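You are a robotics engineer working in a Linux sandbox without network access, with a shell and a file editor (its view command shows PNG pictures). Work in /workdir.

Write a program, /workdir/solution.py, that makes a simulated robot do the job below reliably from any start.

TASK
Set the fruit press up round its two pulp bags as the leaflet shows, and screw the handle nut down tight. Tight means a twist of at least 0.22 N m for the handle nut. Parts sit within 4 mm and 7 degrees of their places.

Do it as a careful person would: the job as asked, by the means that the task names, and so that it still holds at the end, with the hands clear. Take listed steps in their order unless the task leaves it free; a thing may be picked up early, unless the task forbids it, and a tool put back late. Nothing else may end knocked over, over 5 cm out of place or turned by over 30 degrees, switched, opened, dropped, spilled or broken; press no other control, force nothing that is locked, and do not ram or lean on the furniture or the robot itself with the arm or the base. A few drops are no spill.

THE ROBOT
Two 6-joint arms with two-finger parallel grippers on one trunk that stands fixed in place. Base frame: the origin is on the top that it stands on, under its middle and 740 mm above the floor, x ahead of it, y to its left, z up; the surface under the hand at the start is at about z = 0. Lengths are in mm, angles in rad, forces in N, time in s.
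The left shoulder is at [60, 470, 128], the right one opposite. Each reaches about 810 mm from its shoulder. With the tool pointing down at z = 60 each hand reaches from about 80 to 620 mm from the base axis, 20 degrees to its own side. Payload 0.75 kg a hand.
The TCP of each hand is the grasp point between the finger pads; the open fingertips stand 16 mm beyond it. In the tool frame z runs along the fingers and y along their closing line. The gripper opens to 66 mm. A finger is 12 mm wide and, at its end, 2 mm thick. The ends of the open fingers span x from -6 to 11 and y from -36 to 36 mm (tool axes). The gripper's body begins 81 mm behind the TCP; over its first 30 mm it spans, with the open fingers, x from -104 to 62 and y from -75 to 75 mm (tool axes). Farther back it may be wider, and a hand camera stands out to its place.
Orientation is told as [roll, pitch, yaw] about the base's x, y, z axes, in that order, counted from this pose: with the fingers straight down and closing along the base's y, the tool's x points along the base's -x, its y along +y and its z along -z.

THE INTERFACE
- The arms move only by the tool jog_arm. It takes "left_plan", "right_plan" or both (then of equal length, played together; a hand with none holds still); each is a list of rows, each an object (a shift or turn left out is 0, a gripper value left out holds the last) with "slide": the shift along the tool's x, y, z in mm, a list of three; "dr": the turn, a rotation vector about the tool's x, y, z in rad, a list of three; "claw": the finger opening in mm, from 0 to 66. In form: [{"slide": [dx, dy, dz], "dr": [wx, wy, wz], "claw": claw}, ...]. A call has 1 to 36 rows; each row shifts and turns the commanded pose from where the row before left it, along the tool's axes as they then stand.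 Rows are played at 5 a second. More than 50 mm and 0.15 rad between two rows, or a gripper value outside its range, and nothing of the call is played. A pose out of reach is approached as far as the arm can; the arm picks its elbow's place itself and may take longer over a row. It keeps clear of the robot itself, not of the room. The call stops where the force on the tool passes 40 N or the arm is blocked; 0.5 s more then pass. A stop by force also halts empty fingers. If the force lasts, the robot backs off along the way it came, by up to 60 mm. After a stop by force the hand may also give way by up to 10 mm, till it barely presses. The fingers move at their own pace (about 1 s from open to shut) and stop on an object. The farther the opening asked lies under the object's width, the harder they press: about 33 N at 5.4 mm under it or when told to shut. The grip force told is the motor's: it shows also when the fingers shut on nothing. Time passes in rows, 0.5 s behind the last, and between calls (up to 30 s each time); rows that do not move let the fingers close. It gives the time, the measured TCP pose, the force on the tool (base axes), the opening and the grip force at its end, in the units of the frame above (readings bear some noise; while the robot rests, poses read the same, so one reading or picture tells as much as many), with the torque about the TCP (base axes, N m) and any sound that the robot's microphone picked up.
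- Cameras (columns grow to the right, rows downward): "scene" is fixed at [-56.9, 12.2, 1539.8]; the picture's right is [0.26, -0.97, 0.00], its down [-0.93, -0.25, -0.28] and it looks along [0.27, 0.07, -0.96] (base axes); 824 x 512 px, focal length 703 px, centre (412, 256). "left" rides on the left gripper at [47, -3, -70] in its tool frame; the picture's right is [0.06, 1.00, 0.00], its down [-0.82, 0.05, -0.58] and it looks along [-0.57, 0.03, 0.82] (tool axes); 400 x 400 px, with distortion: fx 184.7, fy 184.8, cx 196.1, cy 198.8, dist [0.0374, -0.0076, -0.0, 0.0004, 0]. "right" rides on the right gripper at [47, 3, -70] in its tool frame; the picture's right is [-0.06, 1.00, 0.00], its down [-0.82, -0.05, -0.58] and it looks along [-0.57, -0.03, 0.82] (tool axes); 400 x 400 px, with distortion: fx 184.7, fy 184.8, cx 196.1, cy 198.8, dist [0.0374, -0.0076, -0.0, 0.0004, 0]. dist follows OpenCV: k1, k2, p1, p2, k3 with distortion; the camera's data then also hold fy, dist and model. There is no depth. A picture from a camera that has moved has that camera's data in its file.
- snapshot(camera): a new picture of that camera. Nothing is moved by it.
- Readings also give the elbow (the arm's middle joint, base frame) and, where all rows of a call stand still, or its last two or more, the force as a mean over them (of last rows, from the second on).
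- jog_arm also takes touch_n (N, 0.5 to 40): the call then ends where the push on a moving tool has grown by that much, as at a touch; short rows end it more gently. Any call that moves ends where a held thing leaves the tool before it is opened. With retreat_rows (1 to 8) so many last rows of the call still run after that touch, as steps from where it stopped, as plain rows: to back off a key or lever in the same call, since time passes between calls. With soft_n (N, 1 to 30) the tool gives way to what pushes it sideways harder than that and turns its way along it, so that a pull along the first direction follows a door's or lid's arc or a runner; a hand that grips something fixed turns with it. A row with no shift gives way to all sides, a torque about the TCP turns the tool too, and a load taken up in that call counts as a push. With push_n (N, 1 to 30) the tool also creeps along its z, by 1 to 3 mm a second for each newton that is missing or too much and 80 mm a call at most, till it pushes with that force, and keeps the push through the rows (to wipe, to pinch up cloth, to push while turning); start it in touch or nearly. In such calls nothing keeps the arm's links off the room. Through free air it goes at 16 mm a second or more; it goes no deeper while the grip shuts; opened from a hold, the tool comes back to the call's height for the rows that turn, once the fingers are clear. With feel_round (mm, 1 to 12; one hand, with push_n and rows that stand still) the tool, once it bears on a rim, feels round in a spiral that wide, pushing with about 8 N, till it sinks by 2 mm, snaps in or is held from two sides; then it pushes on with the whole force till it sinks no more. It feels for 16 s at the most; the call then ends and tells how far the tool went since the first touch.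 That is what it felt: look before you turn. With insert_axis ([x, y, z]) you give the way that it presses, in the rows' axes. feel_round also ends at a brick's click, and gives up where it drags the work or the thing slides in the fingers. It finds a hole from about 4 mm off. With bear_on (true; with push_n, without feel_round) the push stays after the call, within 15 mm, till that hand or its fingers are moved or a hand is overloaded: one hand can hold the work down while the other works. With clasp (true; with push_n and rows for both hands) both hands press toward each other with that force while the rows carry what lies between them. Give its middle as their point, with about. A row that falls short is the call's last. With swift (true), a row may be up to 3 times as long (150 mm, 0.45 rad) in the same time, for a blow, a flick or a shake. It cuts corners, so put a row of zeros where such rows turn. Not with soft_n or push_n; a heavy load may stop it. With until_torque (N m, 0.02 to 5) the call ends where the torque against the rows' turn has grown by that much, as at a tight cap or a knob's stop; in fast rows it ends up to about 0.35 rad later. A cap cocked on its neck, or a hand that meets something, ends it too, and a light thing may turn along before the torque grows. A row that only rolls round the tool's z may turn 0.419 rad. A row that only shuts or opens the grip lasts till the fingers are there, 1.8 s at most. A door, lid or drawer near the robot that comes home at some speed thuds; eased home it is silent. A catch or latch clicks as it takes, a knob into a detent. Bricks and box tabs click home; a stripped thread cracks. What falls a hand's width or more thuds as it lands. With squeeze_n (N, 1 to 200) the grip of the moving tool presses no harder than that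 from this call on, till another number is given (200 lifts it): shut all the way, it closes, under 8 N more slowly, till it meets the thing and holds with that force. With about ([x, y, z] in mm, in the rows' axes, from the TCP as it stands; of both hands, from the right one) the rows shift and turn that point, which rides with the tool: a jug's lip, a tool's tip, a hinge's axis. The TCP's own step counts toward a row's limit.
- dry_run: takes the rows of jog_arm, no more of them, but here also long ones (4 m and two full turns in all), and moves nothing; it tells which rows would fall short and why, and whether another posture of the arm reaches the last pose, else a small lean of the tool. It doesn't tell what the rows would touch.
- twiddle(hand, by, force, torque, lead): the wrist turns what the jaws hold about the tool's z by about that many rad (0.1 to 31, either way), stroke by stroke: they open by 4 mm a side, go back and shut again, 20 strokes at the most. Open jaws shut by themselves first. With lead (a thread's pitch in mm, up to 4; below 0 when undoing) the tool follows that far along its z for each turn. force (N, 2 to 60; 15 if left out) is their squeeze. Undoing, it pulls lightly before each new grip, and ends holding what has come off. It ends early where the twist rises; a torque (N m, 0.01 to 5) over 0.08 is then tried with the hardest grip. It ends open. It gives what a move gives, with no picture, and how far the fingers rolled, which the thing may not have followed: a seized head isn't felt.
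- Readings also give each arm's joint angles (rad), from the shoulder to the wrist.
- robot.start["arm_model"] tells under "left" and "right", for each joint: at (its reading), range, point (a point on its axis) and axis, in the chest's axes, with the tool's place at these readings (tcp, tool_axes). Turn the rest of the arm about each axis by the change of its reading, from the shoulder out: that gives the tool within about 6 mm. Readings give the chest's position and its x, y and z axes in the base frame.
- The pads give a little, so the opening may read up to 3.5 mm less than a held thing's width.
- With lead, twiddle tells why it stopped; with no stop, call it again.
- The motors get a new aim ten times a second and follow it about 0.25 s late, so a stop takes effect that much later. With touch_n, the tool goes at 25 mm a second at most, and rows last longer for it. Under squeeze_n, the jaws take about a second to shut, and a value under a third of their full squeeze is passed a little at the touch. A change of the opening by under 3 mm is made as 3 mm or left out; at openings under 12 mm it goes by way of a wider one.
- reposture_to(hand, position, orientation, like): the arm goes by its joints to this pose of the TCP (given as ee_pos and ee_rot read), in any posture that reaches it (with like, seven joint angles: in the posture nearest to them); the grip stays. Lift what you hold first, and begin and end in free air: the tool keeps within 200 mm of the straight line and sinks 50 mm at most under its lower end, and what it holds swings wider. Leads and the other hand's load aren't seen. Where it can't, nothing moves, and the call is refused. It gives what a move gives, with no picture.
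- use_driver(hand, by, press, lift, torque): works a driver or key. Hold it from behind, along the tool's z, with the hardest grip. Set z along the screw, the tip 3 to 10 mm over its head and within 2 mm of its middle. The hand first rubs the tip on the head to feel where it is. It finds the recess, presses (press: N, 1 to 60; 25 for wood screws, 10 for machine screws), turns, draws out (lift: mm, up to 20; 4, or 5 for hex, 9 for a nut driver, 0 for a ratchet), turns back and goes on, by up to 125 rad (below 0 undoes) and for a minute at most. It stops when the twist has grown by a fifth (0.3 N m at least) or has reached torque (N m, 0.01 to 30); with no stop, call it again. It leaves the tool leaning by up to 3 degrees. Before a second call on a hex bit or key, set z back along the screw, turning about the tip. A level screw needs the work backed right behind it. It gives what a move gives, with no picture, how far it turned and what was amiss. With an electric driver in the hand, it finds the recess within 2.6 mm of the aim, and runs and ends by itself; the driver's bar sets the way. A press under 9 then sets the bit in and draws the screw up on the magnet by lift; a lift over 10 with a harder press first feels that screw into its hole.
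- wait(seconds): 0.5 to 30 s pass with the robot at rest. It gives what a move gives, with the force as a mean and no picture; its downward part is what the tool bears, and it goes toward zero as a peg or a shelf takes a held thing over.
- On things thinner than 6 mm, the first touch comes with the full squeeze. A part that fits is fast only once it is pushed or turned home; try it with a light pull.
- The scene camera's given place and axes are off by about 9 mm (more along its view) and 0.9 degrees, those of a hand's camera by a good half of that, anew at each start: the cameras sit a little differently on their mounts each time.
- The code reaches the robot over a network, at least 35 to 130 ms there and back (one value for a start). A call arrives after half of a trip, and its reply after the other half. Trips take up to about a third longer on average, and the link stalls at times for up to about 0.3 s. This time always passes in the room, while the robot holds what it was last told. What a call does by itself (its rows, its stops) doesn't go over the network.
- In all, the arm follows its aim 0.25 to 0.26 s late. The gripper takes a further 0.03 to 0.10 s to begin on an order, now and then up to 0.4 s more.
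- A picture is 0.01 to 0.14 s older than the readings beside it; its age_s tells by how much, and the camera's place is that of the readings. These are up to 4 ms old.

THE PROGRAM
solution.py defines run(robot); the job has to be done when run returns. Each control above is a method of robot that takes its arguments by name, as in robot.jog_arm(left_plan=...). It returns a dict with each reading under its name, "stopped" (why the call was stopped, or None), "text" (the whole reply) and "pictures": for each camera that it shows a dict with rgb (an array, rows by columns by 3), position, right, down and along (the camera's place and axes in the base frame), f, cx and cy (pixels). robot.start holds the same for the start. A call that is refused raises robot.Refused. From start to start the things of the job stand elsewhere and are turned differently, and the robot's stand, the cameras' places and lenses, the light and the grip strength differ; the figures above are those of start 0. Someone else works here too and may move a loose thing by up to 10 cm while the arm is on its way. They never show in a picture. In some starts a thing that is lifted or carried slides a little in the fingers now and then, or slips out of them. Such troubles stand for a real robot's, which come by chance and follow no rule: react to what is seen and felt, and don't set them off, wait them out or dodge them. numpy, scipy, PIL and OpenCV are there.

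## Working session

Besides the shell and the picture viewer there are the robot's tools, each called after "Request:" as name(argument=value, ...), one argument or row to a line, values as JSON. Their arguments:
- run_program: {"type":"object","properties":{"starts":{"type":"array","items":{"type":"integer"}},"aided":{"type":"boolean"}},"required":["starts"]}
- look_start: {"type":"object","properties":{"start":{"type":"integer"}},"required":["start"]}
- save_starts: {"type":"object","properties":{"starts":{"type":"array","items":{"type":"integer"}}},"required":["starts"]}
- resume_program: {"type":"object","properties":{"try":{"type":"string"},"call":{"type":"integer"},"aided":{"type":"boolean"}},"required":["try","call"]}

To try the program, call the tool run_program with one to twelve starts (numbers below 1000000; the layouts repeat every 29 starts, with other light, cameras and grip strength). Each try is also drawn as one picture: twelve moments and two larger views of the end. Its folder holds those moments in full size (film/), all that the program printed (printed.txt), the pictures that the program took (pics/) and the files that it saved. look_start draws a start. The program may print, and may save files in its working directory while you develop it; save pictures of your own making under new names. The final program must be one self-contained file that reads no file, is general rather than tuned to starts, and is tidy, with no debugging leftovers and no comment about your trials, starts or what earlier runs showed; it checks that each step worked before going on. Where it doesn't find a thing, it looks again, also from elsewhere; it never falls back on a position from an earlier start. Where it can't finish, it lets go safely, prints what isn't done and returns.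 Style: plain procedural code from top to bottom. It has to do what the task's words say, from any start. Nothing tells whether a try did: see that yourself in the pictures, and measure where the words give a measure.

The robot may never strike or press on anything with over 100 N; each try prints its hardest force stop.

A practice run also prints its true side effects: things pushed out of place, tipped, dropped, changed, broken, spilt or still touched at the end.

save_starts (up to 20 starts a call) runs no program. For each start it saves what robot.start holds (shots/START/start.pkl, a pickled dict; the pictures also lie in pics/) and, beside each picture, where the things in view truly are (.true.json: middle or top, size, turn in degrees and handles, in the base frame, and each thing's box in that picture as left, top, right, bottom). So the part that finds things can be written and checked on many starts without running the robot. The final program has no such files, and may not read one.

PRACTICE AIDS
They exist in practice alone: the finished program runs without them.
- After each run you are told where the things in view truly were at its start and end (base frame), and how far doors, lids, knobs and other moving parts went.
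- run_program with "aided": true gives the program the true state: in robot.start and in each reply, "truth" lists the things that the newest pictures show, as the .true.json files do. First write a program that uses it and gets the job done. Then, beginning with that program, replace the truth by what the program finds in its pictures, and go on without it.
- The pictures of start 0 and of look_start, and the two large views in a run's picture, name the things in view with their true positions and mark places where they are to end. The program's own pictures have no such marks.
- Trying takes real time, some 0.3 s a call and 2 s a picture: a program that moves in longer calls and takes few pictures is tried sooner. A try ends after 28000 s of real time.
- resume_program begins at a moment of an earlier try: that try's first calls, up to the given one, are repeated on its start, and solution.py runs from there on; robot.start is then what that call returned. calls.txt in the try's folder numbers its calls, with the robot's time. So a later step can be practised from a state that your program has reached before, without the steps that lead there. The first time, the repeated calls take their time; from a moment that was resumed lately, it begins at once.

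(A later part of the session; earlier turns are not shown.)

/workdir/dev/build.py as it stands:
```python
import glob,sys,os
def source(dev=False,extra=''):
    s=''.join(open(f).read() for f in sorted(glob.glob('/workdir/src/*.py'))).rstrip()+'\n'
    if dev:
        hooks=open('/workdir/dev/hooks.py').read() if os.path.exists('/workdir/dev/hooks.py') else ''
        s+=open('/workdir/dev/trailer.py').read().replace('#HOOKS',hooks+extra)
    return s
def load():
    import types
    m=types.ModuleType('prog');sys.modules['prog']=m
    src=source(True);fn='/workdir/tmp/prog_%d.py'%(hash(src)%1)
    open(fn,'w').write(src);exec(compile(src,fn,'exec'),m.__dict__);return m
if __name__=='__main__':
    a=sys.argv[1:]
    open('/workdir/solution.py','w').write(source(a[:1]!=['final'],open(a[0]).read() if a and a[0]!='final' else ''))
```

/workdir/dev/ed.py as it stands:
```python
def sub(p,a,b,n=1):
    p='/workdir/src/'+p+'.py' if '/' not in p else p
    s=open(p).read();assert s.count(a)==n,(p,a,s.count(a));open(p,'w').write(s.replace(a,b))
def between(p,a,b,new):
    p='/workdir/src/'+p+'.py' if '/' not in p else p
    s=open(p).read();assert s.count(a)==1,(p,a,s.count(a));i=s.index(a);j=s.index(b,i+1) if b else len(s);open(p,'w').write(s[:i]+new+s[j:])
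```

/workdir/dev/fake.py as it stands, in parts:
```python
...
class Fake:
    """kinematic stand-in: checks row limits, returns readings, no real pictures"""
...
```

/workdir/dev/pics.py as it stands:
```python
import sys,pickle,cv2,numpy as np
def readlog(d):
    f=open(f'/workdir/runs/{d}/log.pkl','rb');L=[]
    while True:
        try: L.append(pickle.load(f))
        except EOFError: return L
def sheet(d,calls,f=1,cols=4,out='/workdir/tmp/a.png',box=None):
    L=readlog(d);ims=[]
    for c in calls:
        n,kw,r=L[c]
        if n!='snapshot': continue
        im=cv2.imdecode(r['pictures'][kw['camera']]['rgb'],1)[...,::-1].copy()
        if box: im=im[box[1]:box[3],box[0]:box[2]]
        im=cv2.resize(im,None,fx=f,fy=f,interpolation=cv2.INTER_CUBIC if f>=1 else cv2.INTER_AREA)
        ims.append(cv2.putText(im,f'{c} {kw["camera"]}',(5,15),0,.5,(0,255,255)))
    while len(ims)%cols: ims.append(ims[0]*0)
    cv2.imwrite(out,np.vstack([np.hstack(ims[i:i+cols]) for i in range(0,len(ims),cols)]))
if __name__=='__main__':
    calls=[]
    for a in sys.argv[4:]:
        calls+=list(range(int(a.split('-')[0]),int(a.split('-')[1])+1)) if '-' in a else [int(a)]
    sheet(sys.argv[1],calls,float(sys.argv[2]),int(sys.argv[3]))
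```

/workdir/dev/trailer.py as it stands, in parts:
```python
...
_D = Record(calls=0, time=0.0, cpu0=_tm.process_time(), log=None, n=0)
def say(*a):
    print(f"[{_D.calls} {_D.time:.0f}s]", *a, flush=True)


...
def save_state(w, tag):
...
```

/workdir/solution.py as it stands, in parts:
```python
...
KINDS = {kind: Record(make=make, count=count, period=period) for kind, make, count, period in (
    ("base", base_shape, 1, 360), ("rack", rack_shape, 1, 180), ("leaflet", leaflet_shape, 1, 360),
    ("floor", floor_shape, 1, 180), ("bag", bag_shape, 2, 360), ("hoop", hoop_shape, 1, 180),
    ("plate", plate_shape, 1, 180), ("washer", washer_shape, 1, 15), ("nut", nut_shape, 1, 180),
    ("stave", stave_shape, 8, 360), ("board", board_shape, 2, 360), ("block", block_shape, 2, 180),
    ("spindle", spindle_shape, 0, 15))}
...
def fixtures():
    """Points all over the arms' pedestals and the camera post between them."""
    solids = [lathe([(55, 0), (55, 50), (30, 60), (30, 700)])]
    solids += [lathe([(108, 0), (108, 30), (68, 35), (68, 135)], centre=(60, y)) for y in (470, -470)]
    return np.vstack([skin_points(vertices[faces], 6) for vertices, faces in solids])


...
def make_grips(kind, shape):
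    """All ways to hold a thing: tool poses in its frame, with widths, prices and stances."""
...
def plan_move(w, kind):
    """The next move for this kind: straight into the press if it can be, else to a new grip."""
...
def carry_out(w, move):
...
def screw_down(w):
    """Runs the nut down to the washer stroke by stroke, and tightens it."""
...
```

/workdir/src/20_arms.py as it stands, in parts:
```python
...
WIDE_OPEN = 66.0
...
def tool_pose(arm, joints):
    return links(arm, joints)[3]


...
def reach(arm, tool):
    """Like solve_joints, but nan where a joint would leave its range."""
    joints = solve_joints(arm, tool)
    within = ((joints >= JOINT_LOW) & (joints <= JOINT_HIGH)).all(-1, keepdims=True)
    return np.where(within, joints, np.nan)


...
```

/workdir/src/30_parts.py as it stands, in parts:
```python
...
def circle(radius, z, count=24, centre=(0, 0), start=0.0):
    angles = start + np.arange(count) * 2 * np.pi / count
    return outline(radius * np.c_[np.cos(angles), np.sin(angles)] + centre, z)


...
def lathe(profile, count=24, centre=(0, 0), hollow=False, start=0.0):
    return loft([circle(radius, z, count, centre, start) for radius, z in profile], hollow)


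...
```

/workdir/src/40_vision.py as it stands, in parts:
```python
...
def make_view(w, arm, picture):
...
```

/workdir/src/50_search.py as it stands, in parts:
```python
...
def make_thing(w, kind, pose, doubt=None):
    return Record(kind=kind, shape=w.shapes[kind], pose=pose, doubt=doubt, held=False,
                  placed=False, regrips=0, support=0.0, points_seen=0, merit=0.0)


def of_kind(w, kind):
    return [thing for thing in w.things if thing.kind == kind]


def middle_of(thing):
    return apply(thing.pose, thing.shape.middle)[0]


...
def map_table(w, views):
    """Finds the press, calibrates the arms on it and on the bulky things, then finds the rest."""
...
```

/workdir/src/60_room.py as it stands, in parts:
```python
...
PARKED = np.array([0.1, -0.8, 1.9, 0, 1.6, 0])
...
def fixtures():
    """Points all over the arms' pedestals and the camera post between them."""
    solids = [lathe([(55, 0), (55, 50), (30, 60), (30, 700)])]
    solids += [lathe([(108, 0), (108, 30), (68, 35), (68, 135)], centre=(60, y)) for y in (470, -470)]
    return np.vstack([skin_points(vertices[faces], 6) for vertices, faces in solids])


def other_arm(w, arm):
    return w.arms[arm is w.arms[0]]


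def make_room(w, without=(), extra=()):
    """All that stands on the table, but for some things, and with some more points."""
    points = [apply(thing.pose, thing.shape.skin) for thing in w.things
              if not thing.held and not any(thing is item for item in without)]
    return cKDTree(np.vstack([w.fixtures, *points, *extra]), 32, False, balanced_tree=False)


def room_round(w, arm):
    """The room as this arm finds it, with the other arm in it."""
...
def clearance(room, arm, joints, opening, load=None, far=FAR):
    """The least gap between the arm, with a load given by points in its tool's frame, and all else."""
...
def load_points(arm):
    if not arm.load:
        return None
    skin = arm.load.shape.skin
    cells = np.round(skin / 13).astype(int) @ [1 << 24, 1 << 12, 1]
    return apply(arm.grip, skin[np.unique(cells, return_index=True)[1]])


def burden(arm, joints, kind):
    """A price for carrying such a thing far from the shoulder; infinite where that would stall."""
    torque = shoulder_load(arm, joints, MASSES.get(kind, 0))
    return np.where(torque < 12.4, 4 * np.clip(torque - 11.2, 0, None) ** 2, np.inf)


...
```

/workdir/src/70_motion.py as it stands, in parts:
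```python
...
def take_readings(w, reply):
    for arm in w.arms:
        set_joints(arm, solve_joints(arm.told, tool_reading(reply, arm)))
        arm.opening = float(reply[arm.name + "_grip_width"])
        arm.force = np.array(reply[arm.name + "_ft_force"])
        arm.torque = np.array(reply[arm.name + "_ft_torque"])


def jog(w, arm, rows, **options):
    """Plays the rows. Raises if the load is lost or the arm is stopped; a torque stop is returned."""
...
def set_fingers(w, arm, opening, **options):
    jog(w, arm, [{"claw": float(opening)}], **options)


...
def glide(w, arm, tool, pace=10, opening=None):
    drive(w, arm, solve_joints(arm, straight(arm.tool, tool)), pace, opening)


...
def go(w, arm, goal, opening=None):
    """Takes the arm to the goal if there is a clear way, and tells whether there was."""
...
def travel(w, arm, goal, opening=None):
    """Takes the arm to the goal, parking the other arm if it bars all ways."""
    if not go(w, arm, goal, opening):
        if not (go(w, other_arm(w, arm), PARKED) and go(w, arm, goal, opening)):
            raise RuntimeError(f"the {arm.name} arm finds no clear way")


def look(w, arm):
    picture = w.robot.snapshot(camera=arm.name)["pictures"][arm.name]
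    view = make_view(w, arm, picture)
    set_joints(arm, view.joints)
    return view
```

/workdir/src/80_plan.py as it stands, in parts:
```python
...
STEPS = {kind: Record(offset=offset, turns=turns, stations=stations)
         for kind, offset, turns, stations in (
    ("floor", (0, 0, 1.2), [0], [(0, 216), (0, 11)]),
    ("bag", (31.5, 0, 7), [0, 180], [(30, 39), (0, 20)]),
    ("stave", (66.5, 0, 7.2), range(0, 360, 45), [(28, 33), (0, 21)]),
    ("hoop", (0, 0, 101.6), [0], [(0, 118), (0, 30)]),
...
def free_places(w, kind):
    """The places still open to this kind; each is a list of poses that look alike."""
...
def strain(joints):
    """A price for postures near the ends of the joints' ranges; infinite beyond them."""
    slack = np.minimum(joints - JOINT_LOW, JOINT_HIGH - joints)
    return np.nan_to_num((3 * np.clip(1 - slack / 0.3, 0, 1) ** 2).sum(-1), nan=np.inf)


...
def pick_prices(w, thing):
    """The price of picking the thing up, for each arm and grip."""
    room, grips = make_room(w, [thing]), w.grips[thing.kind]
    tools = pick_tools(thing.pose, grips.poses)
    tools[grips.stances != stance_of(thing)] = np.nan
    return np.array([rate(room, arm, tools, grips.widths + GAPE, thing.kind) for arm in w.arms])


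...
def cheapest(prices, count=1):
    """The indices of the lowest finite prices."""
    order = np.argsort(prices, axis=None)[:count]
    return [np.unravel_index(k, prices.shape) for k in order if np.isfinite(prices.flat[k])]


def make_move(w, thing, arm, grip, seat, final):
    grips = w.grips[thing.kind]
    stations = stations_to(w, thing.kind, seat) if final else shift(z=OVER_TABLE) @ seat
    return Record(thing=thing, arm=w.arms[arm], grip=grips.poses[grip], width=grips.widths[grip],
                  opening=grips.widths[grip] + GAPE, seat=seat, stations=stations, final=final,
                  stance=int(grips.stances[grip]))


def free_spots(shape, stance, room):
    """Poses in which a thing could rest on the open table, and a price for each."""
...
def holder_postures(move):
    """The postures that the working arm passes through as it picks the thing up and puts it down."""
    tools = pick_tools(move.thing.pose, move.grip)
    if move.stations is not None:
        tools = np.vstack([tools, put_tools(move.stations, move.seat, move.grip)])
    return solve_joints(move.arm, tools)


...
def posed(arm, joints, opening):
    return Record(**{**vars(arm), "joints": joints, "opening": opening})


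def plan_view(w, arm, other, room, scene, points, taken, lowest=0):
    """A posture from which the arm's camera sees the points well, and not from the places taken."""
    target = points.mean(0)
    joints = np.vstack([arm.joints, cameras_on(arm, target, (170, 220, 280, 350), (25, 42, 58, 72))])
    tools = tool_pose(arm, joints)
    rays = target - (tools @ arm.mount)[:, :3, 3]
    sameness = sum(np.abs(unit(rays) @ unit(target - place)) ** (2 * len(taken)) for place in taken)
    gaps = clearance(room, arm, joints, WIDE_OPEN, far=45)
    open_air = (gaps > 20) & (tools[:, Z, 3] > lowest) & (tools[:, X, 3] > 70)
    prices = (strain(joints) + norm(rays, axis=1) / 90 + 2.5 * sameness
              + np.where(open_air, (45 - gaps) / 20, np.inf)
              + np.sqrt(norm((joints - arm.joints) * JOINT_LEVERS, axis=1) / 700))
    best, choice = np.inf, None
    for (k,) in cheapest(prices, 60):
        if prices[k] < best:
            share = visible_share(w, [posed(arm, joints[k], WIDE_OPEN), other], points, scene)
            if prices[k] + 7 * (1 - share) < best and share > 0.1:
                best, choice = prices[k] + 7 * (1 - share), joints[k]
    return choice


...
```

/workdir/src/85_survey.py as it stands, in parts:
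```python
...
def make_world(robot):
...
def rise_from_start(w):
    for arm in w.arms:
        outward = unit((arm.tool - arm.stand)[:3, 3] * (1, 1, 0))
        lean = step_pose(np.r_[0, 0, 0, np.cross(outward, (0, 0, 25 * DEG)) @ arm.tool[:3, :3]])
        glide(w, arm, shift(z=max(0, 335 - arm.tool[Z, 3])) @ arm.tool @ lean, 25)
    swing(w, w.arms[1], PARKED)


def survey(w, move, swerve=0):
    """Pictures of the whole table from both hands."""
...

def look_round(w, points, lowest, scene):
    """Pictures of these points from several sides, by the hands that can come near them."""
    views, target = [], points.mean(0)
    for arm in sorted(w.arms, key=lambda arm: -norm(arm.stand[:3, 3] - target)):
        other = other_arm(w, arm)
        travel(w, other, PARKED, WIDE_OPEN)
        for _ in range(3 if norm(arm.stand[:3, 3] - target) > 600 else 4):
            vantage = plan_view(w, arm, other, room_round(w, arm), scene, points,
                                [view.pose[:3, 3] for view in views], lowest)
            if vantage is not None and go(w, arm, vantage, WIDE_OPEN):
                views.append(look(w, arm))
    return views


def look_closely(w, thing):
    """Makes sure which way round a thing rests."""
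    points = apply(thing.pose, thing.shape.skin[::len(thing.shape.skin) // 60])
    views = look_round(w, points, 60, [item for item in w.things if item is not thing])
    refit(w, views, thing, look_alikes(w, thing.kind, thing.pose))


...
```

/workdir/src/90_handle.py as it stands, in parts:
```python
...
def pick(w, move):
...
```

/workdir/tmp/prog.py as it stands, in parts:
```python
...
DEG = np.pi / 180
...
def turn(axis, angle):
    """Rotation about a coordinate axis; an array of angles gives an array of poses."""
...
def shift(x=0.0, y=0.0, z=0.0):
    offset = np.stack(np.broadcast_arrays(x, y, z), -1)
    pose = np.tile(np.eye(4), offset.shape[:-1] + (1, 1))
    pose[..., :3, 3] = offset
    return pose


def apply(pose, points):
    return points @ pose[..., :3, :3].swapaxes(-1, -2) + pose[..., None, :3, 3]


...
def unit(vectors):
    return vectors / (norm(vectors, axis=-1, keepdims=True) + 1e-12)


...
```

```bash
cd /workdir && cp -r src tmp/src_bak3 && cat > tmp/e1.py <<'E'
import sys;sys.path.insert(0,'dev')
from ed import *
sub('src/80_plan.py','''    sameness = sum(np.abs(unit(rays) @ unit(target - place)) ** (2 * len(taken)) for place in taken)
''','''    cosines = unit(rays) @ unit(target - np.reshape(taken, (-1, 3))).T
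    sameness = np.where(cosines < 0.97, np.abs(cosines) ** (2 * len(taken)), np.inf).sum(1)
''')
between('src/85_survey.py','def look_round(','def look_closely(','''def look_round(w, points, lowest, scene):
    """Pictures of these points from several sides, by the hands that can come near them."""
    views, target = [], points.mean(0)
    arms = sorted(w.arms, key=lambda arm: -norm(arm.stand[:3, 3] - target))
    for arm, wanted in zip(arms, (3, 7)):
        other = other_arm(w, arm)
        for attempt in range(wanted - len(views)):
            vantage = plan_view(w, arm, posed(other, PARKED, WIDE_OPEN), make_room(w), scene, points,
                                [view.pose[:3, 3] for view in views], lowest)
            if vantage is not None and go(w, other, PARKED, WIDE_OPEN) and go(w, arm, vantage, WIDE_OPEN):
                views.append(look(w, arm))
    return views


''')
sub('src/60_room.py','''    solids += [lathe([(108, 0), (108, 30), (68, 35), (68, 135)], centre=(60, y)) for y in (470, -470)]''',
'''    solids += [lathe([(108, 0), (108, 30), (98, 35), (98, 165)], centre=(60, y)) for y in (470, -470)]''')
E
cat dev/ed.py; python tmp/e1.py; cat > tmp/x2.py <<'E'

def run(robot):
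    w = make_world(robot)
    rise_from_start(w)
    map_table(w, survey(w, swing))
    w.tray = of_kind(w, "base")[0].pose @ shift(z=49)
    seed = int(abs(robot.start["left_ee_pos"][0]) * 10 + abs(robot.start["right_ee_pos"][1]) * 10)
    rng = np.random.default_rng(seed)
    kinds = ["floor", "bag", "stave", "board", "block", "nut", "plate", "bag", "board", "hoop", "washer"]
    kinds = [kinds[k] for k in rng.permutation(len(kinds))[:6]]
    for n, kind in enumerate(kinds):
        try:
            w.move = None
            things = [t for t in of_kind(w, kind)]
            if not things: continue
            picks = np.array([pick_prices(w, t) + w.grips[kind].prices for t in things])
            c = cheapest(picks)
            if not c: continue
            i, a, g = c[0]
            seat = free_places(w, kind)[0][0]
            move = make_move(w, things[i], a, g, seat, True)
            arm, thing = move.arm, move.thing
            travel(w, other_arm(w, arm), PARKED)
            travel(w, arm, holder_postures(move)[0], move.opening)
            pick(w, move)
            room = room_round(w, arm)
            mode = rng.choice(["flip", "side", "press", "heap"], p=[.35, .3, .15, .2])
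            if kind == "stave": mode = rng.choice(["press", "heap"])
            spots = free_spots(thing.shape, np.eye(4), room)[0][::18, :3, 3]
            goal = None
            for trial in range(3000):
                p = spots[rng.integers(len(spots))].copy()
                if mode == "press": p = w.tray[:3, 3] + [*(70 * unit(rng.normal(size=2))), 40]
                if mode == "heap":
                    o = [t for t in w.things if t.kind in ("rack", "board", "block", "plate", "hoop", "floor") and t is not thing]
                    p = middle_of(o[rng.integers(len(o))]) + [*rng.normal(size=2) * 25, 10]
                ang = {"flip": 180, "side": 90}.get(mode, rng.uniform(0, 60)) + rng.normal() * (10 + trial / 100)
                R = turn(Z, rng.uniform(0, 7)) @ turn(X, ang * DEG) @ turn(Z, rng.uniform(0, 7)) @ shift(*-thing.shape.middle)
                pose = shift(p[0], p[1], p[2] + rng.uniform(15, 60 + trial / 20) - apply(R, thing.shape.skin)[:, Z].min()) @ R
                q = reach(arm, pose @ inv(arm.grip))
                if np.isfinite(q).all() and strain(q) + burden(arm, q, kind) < 2 and clearance(room, arm, q, arm.opening, load_points(arm)) > 14:
                    goal = q
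                    break
            if goal is None:
                say("no drop pose", kind, mode); goal = arm.joints
            travel(w, arm, goal)
            arm.load = None
            w.things = [t for t in w.things if t is not thing]
            set_fingers(w, arm, 66)
            spot = middle_of(thing)
            glide(w, arm, arm.tool @ shift(z=-40), 14)
            w.fixtures = np.vstack([w.fixtures] + [circle(r, z, 30, spot[:2]) for r in (30, 70) for z in (10, 40, 70)])
            points = np.vstack([circle(radius, 25, 12, spot[:2]) for radius in (30, 70, 110)])
            c0 = _D.calls
            views = look_round(w, points, 165, w.things)
            w.case = (kind, mode, spot, c0, _D.calls)
            save_state(w, "drop%d" % n)
            say("CASE", kind, mode, spot.round(), len(views))
        except RuntimeError as e:
            say("mishap", e)
            for arm in w.arms:
                if arm.load:
                    arm.load = None; set_fingers(w, arm, 66)
E
python dev/build.py tmp/x2.py; cat tmp/v8.py
```

```text
def sub(p,a,b,n=1):
    p='/workdir/src/'+p+'.py' if '/' not in p else p
    s=open(p).read();assert s.count(a)==n,(p,a,s.count(a));open(p,'w').write(s.replace(a,b))
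def between(p,a,b,new):
    p='/workdir/src/'+p+'.py' if '/' not in p else p
    s=open(p).read();assert s.count(a)==1,(p,a,s.count(a));i=s.index(a);j=s.index(b,i+1) if b else len(s);open(p,'w').write(s[:i]+new+s[j:])
import sys;sys.path.insert(0,'dev')
from fake import *
import io
prog.locate=lambda w,a,t:None
prog.fit_to_press=lambda w,v,t,*a:setattr(t,'support',1)
prog.filling=lambda *a:(1,1)
prog.aims_for=lambda a,j:tool_pose(a.told,j);prog.tr=lambda *a:out.append(' '.join(map(str,a)))
tk=prog.take_readings
def take(w,r):
    tk(w,r)
    for n in of_kind(w,'nut'):
        if n.placed and height_over(n,w.tray)<183:
            for a in w.arms:a.torque=np.array([0,0,.5])
prog.take_readings=take
def sf(w,arm,o,**k): jog(w,arm,[{'claw':o or (w.move.width if w.move else 35)}])
prog.set_fingers=sf
for s in map(int,sys.argv[1:]):
    out=[];f=Fake(s);w=make_world(f);rise_from_start(w);swing(w,w.arms[0],PARKED)
    fs=[x for x in glob.glob('runs/*/state_01_floor*') if int(x.split('/')[1].split('start')[1])%29==s]
    w.things=[make_thing(w,x.kind,x.pose) for x in (pickle.load(open(sorted(fs)[-1],'rb'))['things'] if fs else pickle.load(open(f'tmp/det{s}.pkl','rb'))[0].things)]
    w.tray=w.things[0].pose@shift(z=49);t=time.time()
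    ok=assemble(w);withdraw(w)
    g=[int(o.split()[-1]) for o in out if 'mingap' in o];t0=[o for o in out if 'SCREW' in o]
    print(s,ok,'cpu',round(time.time()-t),'sim',round(f.t),'calls',f.n,'pics',f.pics,'noroute',sum('route None' in o for o in out),'travels',len(g),sorted(g)[:10],'strokes',sum('stroke' in o for o in out))
open('tmp/o1.txt','w').write('\n'.join(out))
```

```bash
cd /workdir && cat dev/fake.py; cat > tmp/y4.py <<'E'
import sys;sys.path.insert(0,'dev')
from fake import *
prog.locate=lambda w,a,t:None
prog.aims_for=lambda a,j:tool_pose(a.told,j);prog.tr=lambda *a:None
def sf(w,arm,o,**k): jog(w,arm,[{'claw':o or W[0]}])
W=[0]
prog.set_fingers=sf
pk=prog.pick
def pick_(w,m): W[0]=m.width;pk(w,m)
prog.pick=pick_
for s in (25,1):
    def mt(w,v):
        fs=[x for x in glob.glob('runs/*/state_01_floor*') if int(x.split('/')[1].split('start')[1])%29==s]
        w.things=[make_thing(w,x.kind,x.pose) for x in pickle.load(open(sorted(fs)[-1],'rb'))['things']]
    prog.map_table=mt
    exec(open('tmp/x2.py').read(),prog.__dict__)
    t=time.time();prog.run(Fake(s));print(time.time()-t)
E
python tmp/y4.py
```

```text
from surv import *
class Fake:
    """kinematic stand-in: checks row limits, returns readings, no real pictures"""
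    def __init__(s,n):
        s.start=pickle.load(open(f'/workdir/shots/{n%29}/start.pkl','rb'));s.r={k:v for k,v in s.start.items() if k!='pictures'};s.r['stopped']=None
        s.M={h:rp(s.r,h) for h in ('left','right')};s.mount={h:inv(s.M[h])@camera_pose(s.start['pictures'][h]) for h in s.M};s.Refused=KeyError;s.t=0;s.n=0;s.pics=0;s.trace=[]
    def jog_arm(s,**kw):
        for h in s.M:
            rows=kw.get(h+'_plan',[]);assert len(rows)<=36
            for r in rows:
                d=np.array(r.get('slide',[0,0,0]));a=np.array(r.get('dr',[0,0,0]));assert norm(d)<=50 and norm(a)<=.15,(d,a)
                s.M[h]=s.M[h]@step_pose(np.r_[d,a]);s.t+=.2;s.trace.append((h,s.M[h]))
                if 'claw' in r: s.r[h+'_grip_width']=r['claw']
            s.r[h+'_ee_pos']=s.M[h][:3,3].tolist();s.r[h+'_ee_rot']=Rotation.from_matrix((s.M[h]@FINGERS_DOWN)[:3,:3]).as_euler('xyz').tolist()
        s.t+=.55;s.n+=1;s.r['time']=s.t;return dict(s.r)
    def snapshot(s,camera):
        C=s.M[camera]@s.mount[camera];s.pics+=1
        return dict(pictures={camera:dict(s.start['pictures'][camera],position=C[:3,3],right=C[:3,0],down=C[:3,1],along=C[:3,2])})
[0 0s] CASE block flip [ 130. -225.  145.] 7
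[0 0s] CASE hoop heap [209. 134. 122.] 7
[0 0s] CASE plate press [ 322. -113.  152.] 7
[0 0s] CASE nut flip [ 280. -375.  155.] 7
[0 0s] CASE washer side [ 455. -350.  120.] 7
[0 0s] no drop pose bag flip
[0 0s] CASE bag flip [ 514. -461.   84.] 7
10.802270650863647
[0 0s] CASE bag flip [ 455. -300.  145.] 7
[0 0s] CASE nut heap [ 246. -373.   79.] 7
[0 0s] CASE bag flip [ 130. -225.  147.] 7
[0 0s] CASE plate side [ 255. -150.  114.] 7
[0 0s] CASE stave press [362.  90. 189.] 7
[0 0s] CASE board heap [144. -74. 109.] 7
9.907844066619873
```

```bash
cd /workdir && mkdir -p bench && cat > dev/mkbench.py <<'E'
"""replays a run's own program on its log and dumps the inputs of all picture fits"""
import os;os.environ['OPENBLAS_NUM_THREADS']='1'
import sys,glob,pickle,types,cv2,copy
sys.path.insert(0,'/workdir/dev')
from pics import readlog
class Off(Exception): pass
class Replay:
    Refused=KeyError
    def __init__(s,L,i): s.L,s.i=L,i
    def nxt(s,n):
        s.i+=1
        if s.i>=len(s.L) or s.L[s.i][0]!=n: raise Off()
        r=dict(s.L[s.i][2])
        if n=='snapshot': r['pictures']={c:dict(p,rgb=cv2.imdecode(p['rgb'],1)) for c,p in r['pictures'].items()}
        return r
    def jog_arm(s,**k): return s.nxt('jog_arm')
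    def snapshot(s,**k): return s.nxt('snapshot')
for d in sys.argv[1:]:
    m=types.ModuleType('old');exec(open(f'/workdir/runs/{d}/solution.py').read(),m.__dict__);m.tr=m.say=lambda *a:None
    L=readlog(d);out=[]
    shapes={k:e.make() for k,e in m.KINDS.items()};grips={k:m.make_grips(k,shapes[k]) for k in m.GRIPS};fx=m.fixtures()
    def dump(w,tag,**k):
        dd={x:v for x,v in vars(w).items() if x not in('robot','shapes','grips','fixtures')}
        sh=[(t,t.shape) for t in w.things+[w.move.thing if w.move else w.things[0]]]
        for t,_ in sh: t.shape=None
        out.append((tag,w.robot.i,pickle.dumps(dd)))
        for t,s in sh: t.shape=s
    def wrap_(n):
        f=getattr(m,n)
        def g(w,*a):
            dump(w,(n,)+tuple(x.name if hasattr(x,'name') else x if isinstance(x,(int,float,type(None))) else 0 for x in a));return f(w,*a)
        setattr(m,n,g)
    for n in('locate','measure_load','check_seat','grip_hub'): wrap_(n)
    for f in sorted(glob.glob(f'/workdir/runs/{d}/state_[0-9s]*')):
        c=int(f.split('_c')[-1][:-4]);kind=f.split('_')[-2]
        w=m.Record(robot=Replay(L,c),fixtures=fx,shapes=shapes,grips=grips,**pickle.load(open(f,'rb')))
        for t in w.things: t.shape=shapes[t.kind]
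        try:
            if kind=='screw': m.screw_down(w)
            else: w.move=m.plan_move(w,kind);m.carry_out(w,w.move)
        except RuntimeError as e: pass
        except Off: print(d,f.split('/')[-1],'off',flush=True)
    pickle.dump(out,open(f'/workdir/bench/{d}.pkl','wb'));print(d,len(out),flush=True)
E
nohup python dev/mkbench.py $(ls runs | grep 017_) > tmp/mkbench.out 2>&1 &
sleep 100; cat tmp/mkbench.out
```

```text
017_start1 108
017_start16 125
017_start18 2
```

Request:
run_program(
  starts=[1,25,27,20,23,28,9,12],
  aided=true,
)

```text
start 1: the program ran to its end; ended at 555 s after 209 calls; force stops 0; side effects: none; picture: runs/018_start1/film.png
truly, at the start (base frame, mm): press base middle [418.0, 58.0, 124.0], turned -89.0 degrees; cage floor middle [321.0, 285.0, 12.0], turned -91.0 degrees; oak stave middle [638.0, 475.0, 60.0], turned -79.0 degrees; oak stave middle [667.0, 120.0, 60.0], turned -79.0 degrees; oak stave middle [440.0, 537.0, 60.0], turned 77.0 degrees; oak stave middle [698.0, 358.0, 60.0], turned -89.0 degrees; oak stave middle [557.0, 564.0, 60.0], turned 6.0 degrees; oak stave middle [434.0, 271.0, 60.0], turned -62.0 degrees; oak stave middle [615.0, 183.0, 60.0], turned 153.0 degrees; oak stave middle [688.0, 187.0, 60.0], turned 114.0 degrees; cage hoop middle [293.0, 521.0, 9.0], turned -178.0 degrees; pulp bag middle [384.0, -337.0, 46.0], turned -72.0 degrees; half-moon board middle [394.0, -185.0, 20.0], turned -106.0 degrees; press block middle [632.0, 35.0, 17.0], turned -97.0 degrees; pulp bag middle [531.0, -130.0, 46.0], turned 42.0 degrees; press block middle [159.0, -66.0, 17.0], turned -51.0 degrees
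truly, at the end (base frame, mm): press base middle [418.0, 58.0, 124.0], turned -89.0 degrees; cage floor middle [325.0, 287.0, 12.0], turned -92.0 degrees; oak stave middle [638.0, 475.0, 60.0], turned -79.0 degrees; oak stave middle [667.0, 120.0, 60.0], turned -79.0 degrees; oak stave middle [388.0, 47.0, 76.0], turned 173.0 degrees; oak stave middle [698.0, 358.0, 60.0], turned -89.0 degrees; oak stave middle [557.0, 564.0, 60.0], turned 6.0 degrees; oak stave middle [434.0, 271.0, 60.0], turned -62.0 degrees; oak stave middle [615.0, 183.0, 60.0], turned 153.0 degrees; oak stave middle [688.0, 187.0, 60.0], turned 114.0 degrees; cage hoop middle [293.0, 521.0, 9.0], turned -178.0 degrees; pulp bag middle [397.0, -321.0, 20.0], turned -170.0 degrees; half-moon board middle [586.0, 9.0, 24.0], turned 153.0 degrees; press block middle [634.0, 49.0, 17.0], turned -120.0 degrees; pulp bag middle [202.0, 222.0, 20.0], turned -153.0 degrees; half-moon board middle [239.0, -364.0, 20.0], turned -66.0 degrees
[53 126s] map 22 cpu 38 
[81 237s] CASE bag flip [ 455. -300.  147.] 7
[106 300s] CASE nut heap [133. -62.  72.] 7
[131 361s] CASE bag flip [153. 175. 231.] 7
[156 422s] CASE plate press [364.  95. 171.] 7
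[181 480s] CASE stave press [363.  29. 175.] 7
[209 555s] CASE board flip [ 506. -127.  186.] 7
[209 555s] END cpu 49 MB 275

start 25: the program ran to its end; ended at 469 s after 173 calls; force stops 0; side effects: none; picture: runs/018_start25/film.png
truly, at the start (base frame, mm): press base middle [345.0, -50.0, 124.0], turned -90.0 degrees; cage floor middle [232.0, 180.0, 12.0], turned 20.0 degrees; oak stave middle [572.0, 392.0, 60.0], turned 2.0 degrees; oak stave middle [597.0, 46.0, 60.0], turned 33.0 degrees; oak stave middle [538.0, 182.0, 60.0], turned -12.0 degrees; oak stave middle [511.0, -3.0, 60.0], turned 99.0 degrees; oak stave middle [644.0, 118.0, 60.0], turned -126.0 degrees; oak stave middle [625.0, 264.0, 60.0], turned 51.0 degrees; oak stave middle [509.0, 469.0, 60.0], turned -132.0 degrees; oak stave middle [653.0, 36.0, 60.0], turned 108.0 degrees; cage hoop middle [276.0, 422.0, 9.0], turned -101.0 degrees; pulp bag middle [503.0, -293.0, 46.0], turned -68.0 degrees; half-moon board middle [85.0, -101.0, 20.0], turned 91.0 degrees; press block middle [246.0, -230.0, 17.0], turned -24.0 degrees; pulp bag middle [509.0, -457.0, 46.0], turned -121.0 degrees; half-moon board middle [363.0, -270.0, 20.0], turned 84.0 degrees
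truly, at the end (base frame, mm): press base middle [345.0, -50.0, 124.0], turned -90.0 degrees; cage floor middle [232.0, 180.0, 12.0], turned 20.0 degrees; oak stave middle [572.0, 392.0, 60.0], turned 2.0 degrees; oak stave middle [597.0, 46.0, 60.0], turned 33.0 degrees; oak stave middle [538.0, 182.0, 60.0], turned -12.0 degrees; oak stave middle [511.0, -3.0, 60.0], turned 99.0 degrees; oak stave middle [644.0, 118.0, 60.0], turned -126.0 degrees; oak stave middle [625.0, 264.0, 60.0], turned 51.0 degrees; oak stave middle [509.0, 469.0, 60.0], turned -132.0 degrees; oak stave middle [653.0, 36.0, 60.0], turned 108.0 degrees; cage hoop middle [220.0, 124.0, 28.0], turned 35.0 degrees; pulp bag middle [503.0, -293.0, 46.0], turned -68.0 degrees; half-moon board middle [85.0, -101.0, 20.0], turned 91.0 degrees; press block middle [219.0, -221.0, 17.0], turned 14.0 degrees; pulp bag middle [314.0, -235.0, 46.0], turned -43.0 degrees; half-moon board middle [386.0, -280.0, 20.0], turned 73.0 degrees
[53 126s] map 22 cpu 37 
[82 231s] CASE block flip [ 129. -227.  146.] 7
[108 306s] CASE hoop heap [208. 135. 122.] 7
[116 324s] mishap the grip on a plate missed
[143 389s] CASE nut press [308.  -0. 173.] 7
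[173 468s] CASE bag heap [ 317. -231.  116.] 7
[173 468s] END cpu 44 MB 277

start 27: the program ran to its end; ended at 464 s after 167 calls; force stops 0; side effects: none; picture: runs/018_start27/film.png
truly, at the start (base frame, mm): press base middle [395.0, 100.0, 124.0], turned -90.0 degrees; cage floor middle [303.0, 353.0, 12.0], turned 1.0 degrees; oak stave middle [631.0, 590.0, 60.0], turned -174.0 degrees; oak stave middle [562.0, 164.0, 60.0], turned 118.0 degrees; oak stave middle [377.0, 543.0, 60.0], turned -147.0 degrees; oak stave middle [702.0, 316.0, 60.0], turned -134.0 degrees; oak stave middle [642.0, 357.0, 60.0], turned -116.0 degrees; oak stave middle [689.0, 194.0, 60.0], turned 11.0 degrees; oak stave middle [582.0, 511.0, 60.0], turned 126.0 degrees; oak stave middle [614.0, 303.0, 60.0], turned -10.0 degrees; cage hoop middle [242.0, 596.0, 9.0], turned 95.0 degrees; pulp bag middle [315.0, -363.0, 46.0], turned 84.0 degrees; half-moon board middle [517.0, -119.0, 20.0], turned -104.0 degrees; press block middle [582.0, 47.0, 17.0], turned -10.0 degrees; pulp bag middle [547.0, -299.0, 46.0], turned 154.0 degrees; half-moon board middle [409.0, -157.0, 20.0], turned -69.0 degrees
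truly, at the end (base frame, mm): press base middle [395.0, 100.0, 124.0], turned -90.0 degrees; cage floor middle [303.0, 353.0, 12.0], turned 1.0 degrees; oak stave middle [631.0, 590.0, 60.0], turned -174.0 degrees; oak stave middle [562.0, 164.0, 60.0], turned 118.0 degrees; oak stave middle [220.0, -5.0, 7.0], turned -162.0 degrees; oak stave middle [702.0, 316.0, 60.0], turned -134.0 degrees; oak stave middle [642.0, 357.0, 60.0], turned -116.0 degrees; oak stave middle [689.0, 194.0, 60.0], turned 11.0 degrees; oak stave middle [582.0, 511.0, 60.0], turned 126.0 degrees; oak stave middle [614.0, 303.0, 60.0], turned -10.0 degrees; cage hoop middle [496.0, 23.0, 60.0], turned -93.0 degrees; pulp bag middle [315.0, -363.0, 46.0], turned 84.0 degrees; half-moon board middle [514.0, -25.0, 20.0], turned -99.0 degrees; press block middle [582.0, 47.0, 17.0], turned -10.0 degrees; pulp bag middle [59.0, 123.0, 21.0], turned 54.0 degrees; half-moon board middle [409.0, -157.0, 20.0], turned -69.0 degrees
[53 129s] map 22 cpu 36 
[61 175s] mishap the grip on a board missed
[87 238s] CASE stave press [331.  82. 189.] 7
[90 248s] mishap a board is no longer as it was
[116 325s] CASE washer side [302. -49.  78.] 7
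[142 398s] CASE hoop press [459.  65. 192.] 7
[167 464s] CASE bag side [128.  49. 115.] 7
[167 464s] END cpu 44 MB 268

start 20: the program ran to its end; ended at 530 s after 196 calls; force stops 0; side effects: press hoop is still touched; picture: runs/018_start20/film.png
truly, at the start (base frame, mm): press base middle [347.0, 51.0, 124.0], turned -93.0 degrees; cage floor middle [242.0, 315.0, 12.0], turned -110.0 degrees; oak stave middle [636.0, 246.0, 60.0], turned -169.0 degrees; oak stave middle [559.0, 494.0, 60.0], turned -91.0 degrees; oak stave middle [518.0, 59.0, 60.0], turned 81.0 degrees; oak stave middle [569.0, 81.0, 60.0], turned -76.0 degrees; oak stave middle [456.0, 388.0, 68.0], turned 88.0 degrees; oak stave middle [395.0, 583.0, 60.0], turned -39.0 degrees; oak stave middle [599.0, 132.0, 60.0], turned 14.0 degrees; oak stave middle [536.0, 182.0, 60.0], turned 103.0 degrees; cage hoop middle [250.0, 562.0, 9.0], turned -4.0 degrees; pulp bag middle [486.0, -142.0, 46.0], turned -98.0 degrees; half-moon board middle [373.0, -168.0, 20.0], turned -89.0 degrees; press block middle [116.0, -31.0, 17.0], turned 27.0 degrees; pulp bag middle [493.0, -331.0, 46.0], turned -88.0 degrees; half-moon board middle [392.0, -308.0, 20.0], turned -85.0 degrees
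truly, at the end (base frame, mm): press base middle [347.0, 51.0, 124.0], turned -93.0 degrees; cage floor middle [326.0, 244.0, 14.0], turned 79.0 degrees; oak stave middle [636.0, 246.0, 60.0], turned -169.0 degrees; oak stave middle [559.0, 494.0, 60.0], turned -91.0 degrees; oak stave middle [617.0, 58.0, 13.0], turned 113.0 degrees; oak stave middle [634.0, 121.0, 7.0], turned -54.0 degrees; oak stave middle [462.0, 389.0, 68.0], turned 91.0 degrees; oak stave middle [506.0, 57.0, 39.0], turned -85.0 degrees; oak stave middle [597.0, 135.0, 60.0], turned 27.0 degrees; oak stave middle [536.0, 182.0, 60.0], turned 103.0 degrees; cage hoop middle [248.0, 561.0, 46.0], turned -5.0 degrees; pulp bag middle [486.0, -142.0, 46.0], turned -98.0 degrees; half-moon board middle [31.0, 144.0, 20.0], turned -17.0 degrees; press block middle [116.0, -31.0, 17.0], turned 27.0 degrees; pulp bag middle [493.0, -331.0, 46.0], turned -88.0 degrees; half-moon board middle [392.0, -308.0, 20.0], turned -85.0 degrees
[53 126s] map 22 cpu 37 
[80 235s] CASE plate flip [ 155. -174.  177.] 7
[108 308s] CASE stave press [421.  80. 175.] 7
[136 384s] CASE floor flip [231. 247. 164.] 7
[161 441s] CASE board flip [130.  98. 216.] 7
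[189 516s] CASE nut press [345. -25. 169.] 7
[196 530s] CRASH Traceback (most recent call last):
  File "solution.py", line 2311, in run
    _run(_Proxy(robot))
    ~~~~^^^^^^^^^^^^^^^
  File "solution.py", line 2272, in run
    p = spots[rng.integers(len(spots))].copy()
              ~~~~~~~~~~~~^^^^^^^^^^^^
  File "numpy/random/_generator.pyx", line 677, in numpy.random._generator.Generator.integers
  File "numpy/random/_bounded_integers.pyx", line 1334, in numpy.random._bounded_integers._rand_int64
ValueError: high <= 0

[196 530s] END cpu 47 MB 275

start 23: the program ran to its end; ended at 625 s after 218 calls; force stops 0; side effects: press floor is still touched; picture: runs/018_start23/film.png
truly, at the start (base frame, mm): press base middle [380.0, 106.0, 124.0], turned -88.0 degrees; cage floor middle [288.0, 339.0, 12.0], turned -81.0 degrees; oak stave middle [557.0, 197.0, 60.0], turned -58.0 degrees; oak stave middle [710.0, 352.0, 60.0], turned -142.0 degrees; oak stave middle [412.0, 343.0, 60.0], turned -120.0 degrees; oak stave middle [700.0, 229.0, 60.0], turned 64.0 degrees; oak stave middle [728.0, 458.0, 60.0], turned -84.0 degrees; oak stave middle [504.0, 618.0, 60.0], turned 98.0 degrees; oak stave middle [373.0, 469.0, 60.0], turned -87.0 degrees; oak stave middle [507.0, 394.0, 68.0], turned 125.0 degrees; cage hoop middle [236.0, 555.0, 9.0], turned -98.0 degrees; pulp bag middle [518.0, -91.0, 46.0], turned -122.0 degrees; half-moon board middle [307.0, -228.0, 20.0], turned -111.0 degrees; press block middle [290.0, -85.0, 17.0], turned 137.0 degrees; pulp bag middle [524.0, -313.0, 46.0], turned -124.0 degrees; half-moon board middle [132.0, -223.0, 20.0], turned -78.0 degrees
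truly, at the end (base frame, mm): press base middle [380.0, 106.0, 124.0], turned -88.0 degrees; cage floor middle [275.0, 273.0, 142.0], turned -132.0 degrees; oak stave middle [557.0, 197.0, 60.0], turned -58.0 degrees; oak stave middle [710.0, 352.0, 60.0], turned -142.0 degrees; oak stave middle [412.0, 343.0, 60.0], turned -120.0 degrees; oak stave middle [700.0, 229.0, 60.0], turned 64.0 degrees; oak stave middle [728.0, 458.0, 60.0], turned -84.0 degrees; oak stave middle [504.0, 618.0, 60.0], turned 98.0 degrees; oak stave middle [373.0, 469.0, 60.0], turned -87.0 degrees; oak stave middle [507.0, 394.0, 68.0], turned 125.0 degrees; cage hoop middle [236.0, 555.0, 9.0], turned -98.0 degrees; pulp bag middle [518.0, -91.0, 46.0], turned -122.0 degrees; half-moon board middle [255.0, -222.0, 20.0], turned -88.0 degrees; press block middle [287.0, -84.0, 17.0], turned 141.0 degrees; pulp bag middle [346.0, -193.0, 20.0], turned -45.0 degrees; half-moon board middle [358.0, -71.0, 20.0], turned -131.0 degrees
[53 131s] map 22 cpu 38 wa 0.36
[78 228s] CASE board heap [313. -75. 108.] 7
[105 296s] CASE nut press [359.  42. 174.] 7
[133 389s] CASE block side [ 209. -225.   94.] 7
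[162 466s] CASE plate flip [ 132. -101.  207.] 7
[188 540s] CASE bag heap [ 335. -200.  137.] 7
[218 625s] CASE floor side [129. 100. 128.] 7
[218 625s] END cpu 47 MB 271

start 28: the program ran to its end; ended at 450 s after 171 calls; force stops 0; side effects: press hoop is still touched; picture: runs/018_start28/film.png
truly, at the start (base frame, mm): press base middle [391.0, 46.0, 124.0], turned -90.0 degrees; cage floor middle [346.0, 268.0, 12.0], turned -84.0 degrees; oak stave middle [677.0, 427.0, 60.0], turned -133.0 degrees; oak stave middle [168.0, 201.0, 60.0], turned -93.0 degrees; oak stave middle [589.0, 43.0, 60.0], turned -159.0 degrees; oak stave middle [640.0, 482.0, 60.0], turned -173.0 degrees; oak stave middle [645.0, 224.0, 60.0], turned 46.0 degrees; oak stave middle [549.0, 580.0, 60.0], turned -164.0 degrees; oak stave middle [709.0, 249.0, 60.0], turned -82.0 degrees; oak stave middle [477.0, 574.0, 60.0], turned -98.0 degrees; cage hoop middle [322.0, 491.0, 9.0], turned 142.0 degrees; pulp bag middle [521.0, -137.0, 46.0], turned -100.0 degrees; half-moon board middle [431.0, -180.0, 20.0], turned -96.0 degrees; press block middle [326.0, -182.0, 17.0], turned -27.0 degrees; pulp bag middle [522.0, -288.0, 46.0], turned 0.0 degrees; half-moon board middle [394.0, -363.0, 20.0], turned -91.0 degrees
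truly, at the end (base frame, mm): press base middle [391.0, 46.0, 124.0], turned -90.0 degrees; cage floor middle [346.0, 268.0, 12.0], turned -84.0 degrees; oak stave middle [677.0, 427.0, 60.0], turned -133.0 degrees; oak stave middle [168.0, 201.0, 60.0], turned -93.0 degrees; oak stave middle [589.0, 43.0, 60.0], turned -159.0 degrees; oak stave middle [640.0, 482.0, 60.0], turned -173.0 degrees; oak stave middle [645.0, 224.0, 60.0], turned 46.0 degrees; oak stave middle [549.0, 580.0, 60.0], turned -164.0 degrees; oak stave middle [709.0, 249.0, 60.0], turned -82.0 degrees; oak stave middle [477.0, 574.0, 60.0], turned -98.0 degrees; cage hoop middle [320.0, 490.0, 44.0], turned 142.0 degrees; pulp bag middle [516.0, -129.0, 46.0], turned -112.0 degrees; half-moon board middle [393.0, -153.0, 20.0], turned -122.0 degrees; press block middle [326.0, -182.0, 17.0], turned -27.0 degrees; pulp bag middle [456.0, -220.0, 22.0], turned 73.0 degrees; half-moon board middle [406.0, -300.0, 20.0], turned -154.0 degrees
[53 125s] map 22 cpu 39 
[82 229s] CASE washer flip [ 180. -250.  166.] 7
[111 303s] CASE board flip [ 405. -398.  128.] 7
[136 357s] CASE nut heap [141. -72. 100.] 7
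[163 432s] CASE bag flip [ 505. -277.  229.] 7
[171 450s] CRASH Traceback (most recent call last):
  File "solution.py", line 2311, in run
    _run(_Proxy(robot))
    ~~~~^^^^^^^^^^^^^^^
  File "solution.py", line 2272, in run
    p = spots[rng.integers(len(spots))].copy()
              ~~~~~~~~~~~~^^^^^^^^^^^^
  File "numpy/random/_generator.pyx", line 677, in numpy.random._generator.Generator.integers
  File "numpy/random/_bounded_integers.pyx", line 1334, in numpy.random._bounded_integers._rand_int64
ValueError: high <= 0

[171 450s] END cpu 44 MB 268

start 9: the program ran to its end; ended at 502 s after 184 calls; force stops 0; side effects: none; picture: runs/018_start9/film.png
truly, at the start (base frame, mm): press base middle [400.0, 92.0, 124.0], turned -91.0 degrees; cage floor middle [325.0, 325.0, 12.0], turned -90.0 degrees; oak stave middle [410.0, 521.0, 60.0], turned -50.0 degrees; oak stave middle [621.0, 580.0, 60.0], turned 176.0 degrees; oak stave middle [510.0, 259.0, 68.0], turned 58.0 degrees; oak stave middle [633.0, 494.0, 60.0], turned -65.0 degrees; oak stave middle [544.0, 505.0, 68.0], turned -90.0 degrees; oak stave middle [437.0, 275.0, 60.0], turned -45.0 degrees; oak stave middle [145.0, 348.0, 60.0], turned -32.0 degrees; oak stave middle [548.0, 613.0, 60.0], turned 9.0 degrees; cage hoop middle [269.0, 554.0, 9.0], turned 64.0 degrees; pulp bag middle [639.0, 112.0, 46.0], turned -134.0 degrees; half-moon board middle [344.0, -228.0, 20.0], turned 96.0 degrees; press block middle [169.0, -65.0, 17.0], turned 12.0 degrees; pulp bag middle [521.0, -157.0, 46.0], turned -59.0 degrees; half-moon board middle [487.0, -391.0, 20.0], turned 112.0 degrees
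truly, at the end (base frame, mm): press base middle [400.0, 92.0, 124.0], turned -91.0 degrees; cage floor middle [284.0, 264.0, 12.0], turned 57.0 degrees; oak stave middle [410.0, 521.0, 60.0], turned -50.0 degrees; oak stave middle [621.0, 580.0, 60.0], turned 176.0 degrees; oak stave middle [510.0, 259.0, 68.0], turned 58.0 degrees; oak stave middle [633.0, 494.0, 60.0], turned -65.0 degrees; oak stave middle [544.0, 505.0, 68.0], turned -90.0 degrees; oak stave middle [437.0, 275.0, 60.0], turned -45.0 degrees; oak stave middle [145.0, 348.0, 60.0], turned -32.0 degrees; oak stave middle [548.0, 613.0, 60.0], turned 9.0 degrees; cage hoop middle [269.0, 554.0, 9.0], turned 64.0 degrees; pulp bag middle [639.0, 112.0, 46.0], turned -134.0 degrees; half-moon board middle [276.0, -274.0, 20.0], turned 94.0 degrees; press block middle [115.0, 75.0, 12.0], turned -140.0 degrees; pulp bag middle [323.0, -54.0, 69.0], turned 78.0 degrees; half-moon board middle [556.0, -420.0, 20.0], turned -176.0 degrees
[53 129s] map 22 cpu 43 
[80 228s] CASE board side [ 482. -400.  117.] 7
[111 318s] CASE block flip [156. 176. 166.] 7
[118 333s] mishap a plate slipped out of the right hand
[147 408s] CASE bag flip [ 280. -126.  180.] 7
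[174 484s] CASE floor side [306. 350. 122.] 7
[184 502s] mishap the grip on a board missed
[184 502s] END cpu 48 MB 278

start 12: the program ran to its end; ended at 408 s after 144 calls; force stops 0; side effects: press hoop is still touched; picture: runs/018_start12/film.png
truly, at the start (base frame, mm): press base middle [395.0, 100.0, 124.0], turned -90.0 degrees; cage floor middle [269.0, 350.0, 12.0], turned 6.0 degrees; oak stave middle [661.0, 261.0, 60.0], turned -32.0 degrees; oak stave middle [578.0, 215.0, 60.0], turned -124.0 degrees; oak stave middle [398.0, 363.0, 60.0], turned -77.0 degrees; oak stave middle [400.0, 564.0, 60.0], turned 160.0 degrees; oak stave middle [656.0, 501.0, 60.0], turned -35.0 degrees; oak stave middle [447.0, 630.0, 60.0], turned -89.0 degrees; oak stave middle [577.0, 104.0, 60.0], turned -118.0 degrees; oak stave middle [636.0, 210.0, 60.0], turned 3.0 degrees; cage hoop middle [264.0, 591.0, 9.0], turned 80.0 degrees; pulp bag middle [453.0, -400.0, 46.0], turned -55.0 degrees; half-moon board middle [390.0, -120.0, 20.0], turned 88.0 degrees; press block middle [351.0, -263.0, 17.0], turned -79.0 degrees; pulp bag middle [546.0, -257.0, 46.0], turned 4.0 degrees; half-moon board middle [445.0, -260.0, 20.0], turned -90.0 degrees
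truly, at the end (base frame, mm): press base middle [395.0, 100.0, 124.0], turned -90.0 degrees; cage floor middle [269.0, 350.0, 12.0], turned 6.0 degrees; oak stave middle [661.0, 261.0, 60.0], turned -32.0 degrees; oak stave middle [578.0, 215.0, 60.0], turned -124.0 degrees; oak stave middle [398.0, 363.0, 60.0], turned -77.0 degrees; oak stave middle [371.0, 58.0, 57.0], turned 70.0 degrees; oak stave middle [656.0, 501.0, 60.0], turned -35.0 degrees; oak stave middle [447.0, 630.0, 60.0], turned -89.0 degrees; oak stave middle [577.0, 104.0, 60.0], turned -118.0 degrees; oak stave middle [636.0, 210.0, 60.0], turned 3.0 degrees; cage hoop middle [263.0, 591.0, 46.0], turned 80.0 degrees; pulp bag middle [453.0, -400.0, 46.0], turned -55.0 degrees; half-moon board middle [390.0, -120.0, 20.0], turned 88.0 degrees; press block middle [351.0, -263.0, 17.0], turned -79.0 degrees; pulp bag middle [91.0, -175.0, 20.0], turned -160.0 degrees; half-moon board middle [445.0, -260.0, 20.0], turned -90.0 degrees
[53 127s] map 22 cpu 39 
[79 229s] CASE bag side [ 154. -125.  124.] 7
[106 302s] CASE stave press [420.  36. 190.] 7
[135 392s] CASE nut side [ 505. -101.   93.] 7
[144 408s] CRASH Traceback (most recent call last):
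  File "solution.py", line 2311, in run
    _run(_Proxy(robot))
    ~~~~^^^^^^^^^^^^^^^
  File "solution.py", line 2272, in run
    p = spots[rng.integers(len(spots))].copy()
              ~~~~~~~~~~~~^^^^^^^^^^^^
  File "numpy/random/_generator.pyx", line 677, in numpy.random._generator.Generator.integers
  File "numpy/random/_bounded_integers.pyx", line 1334, in numpy.random._bounded_integers._rand_int64
ValueError: high <= 0

[144 408s] END cpu 44 MB 268
```

```bash
cd /workdir; cat tmp/mkbench.out; cat > dev/cases.py <<'E'
from logs import *
import pics as _p
_L={}
def log(d):
    if d not in _L: _L.clear();_L[d]=readlog(d)
    return _L[d]
def views_between(w,d,c0,c1):
    V=[];L=log(d)
    for i in range(max(0,c0-3),c1+1):
        n,kw,r=L[i]
        if 'left_ee_pos' in r: take_readings(w,r)
        if n=='snapshot' and i>c0:
            a=w.arms[kw['camera']=='right'];p=r['pictures'][a.name];v=make_view(w,a,dict(p,rgb=cv2.imdecode(p['rgb'],1)));v.i=i;v.truth=r.get('truth');V.append(v)
    return V
_S={}
def fast_state(f):
    if not _S:
        _S['shapes']={k:e.make() for k,e in KINDS.items()};_S['fixtures']=fixtures();_S['grips']={k:make_grips(k,_S['shapes'][k]) for k in STEPS}
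    w=Record(robot=None,**_S,**(pickle.load(open(f,'rb')) if isinstance(f,str) else pickle.loads(f)))
    for t in w.things+([w.move.thing] if w.move else []): t.shape=w.shapes[t.kind]
    return w
DROPS=sorted(glob.glob('/workdir/runs/018_*/state_drop*'))
def drop(k):
    f=DROPS[k];d=f.split('/')[3];w=fast_state(f);kind,mode,spot,c0,c1=w.case
    return w,kind,spot,views_between(w,d,c0,c1),d
E
cat > tmp/y5.py <<'E'
import sys;sys.path.insert(0,'dev')
from cases import *
ims=[]
for k in range(len(DROPS)):
    w,kind,spot,V,d=drop(k)
    v=V[3];ims.append(cv2.putText(cv2.resize(v.rgb[:280,40:360,::-1].copy(),None,fx=.7,fy=.7),f'{k} {kind} {w.case[1]}',(5,15),0,.5,(0,255,255)))
while len(ims)%7: ims.append(ims[0]*0)
cv2.imwrite('tmp/a.png',np.vstack([np.hstack(ims[i:i+7]) for i in range(0,len(ims),7)]))
E
python tmp/y5.py
```

```text
017_start1 108
017_start16 125
017_start18 2
017_start19 128
017_start20 101
017_start22 38
017_start23 88
017_start24 117
017_start25 106
017_start26 19
017_start27 118
017_start28 118
```

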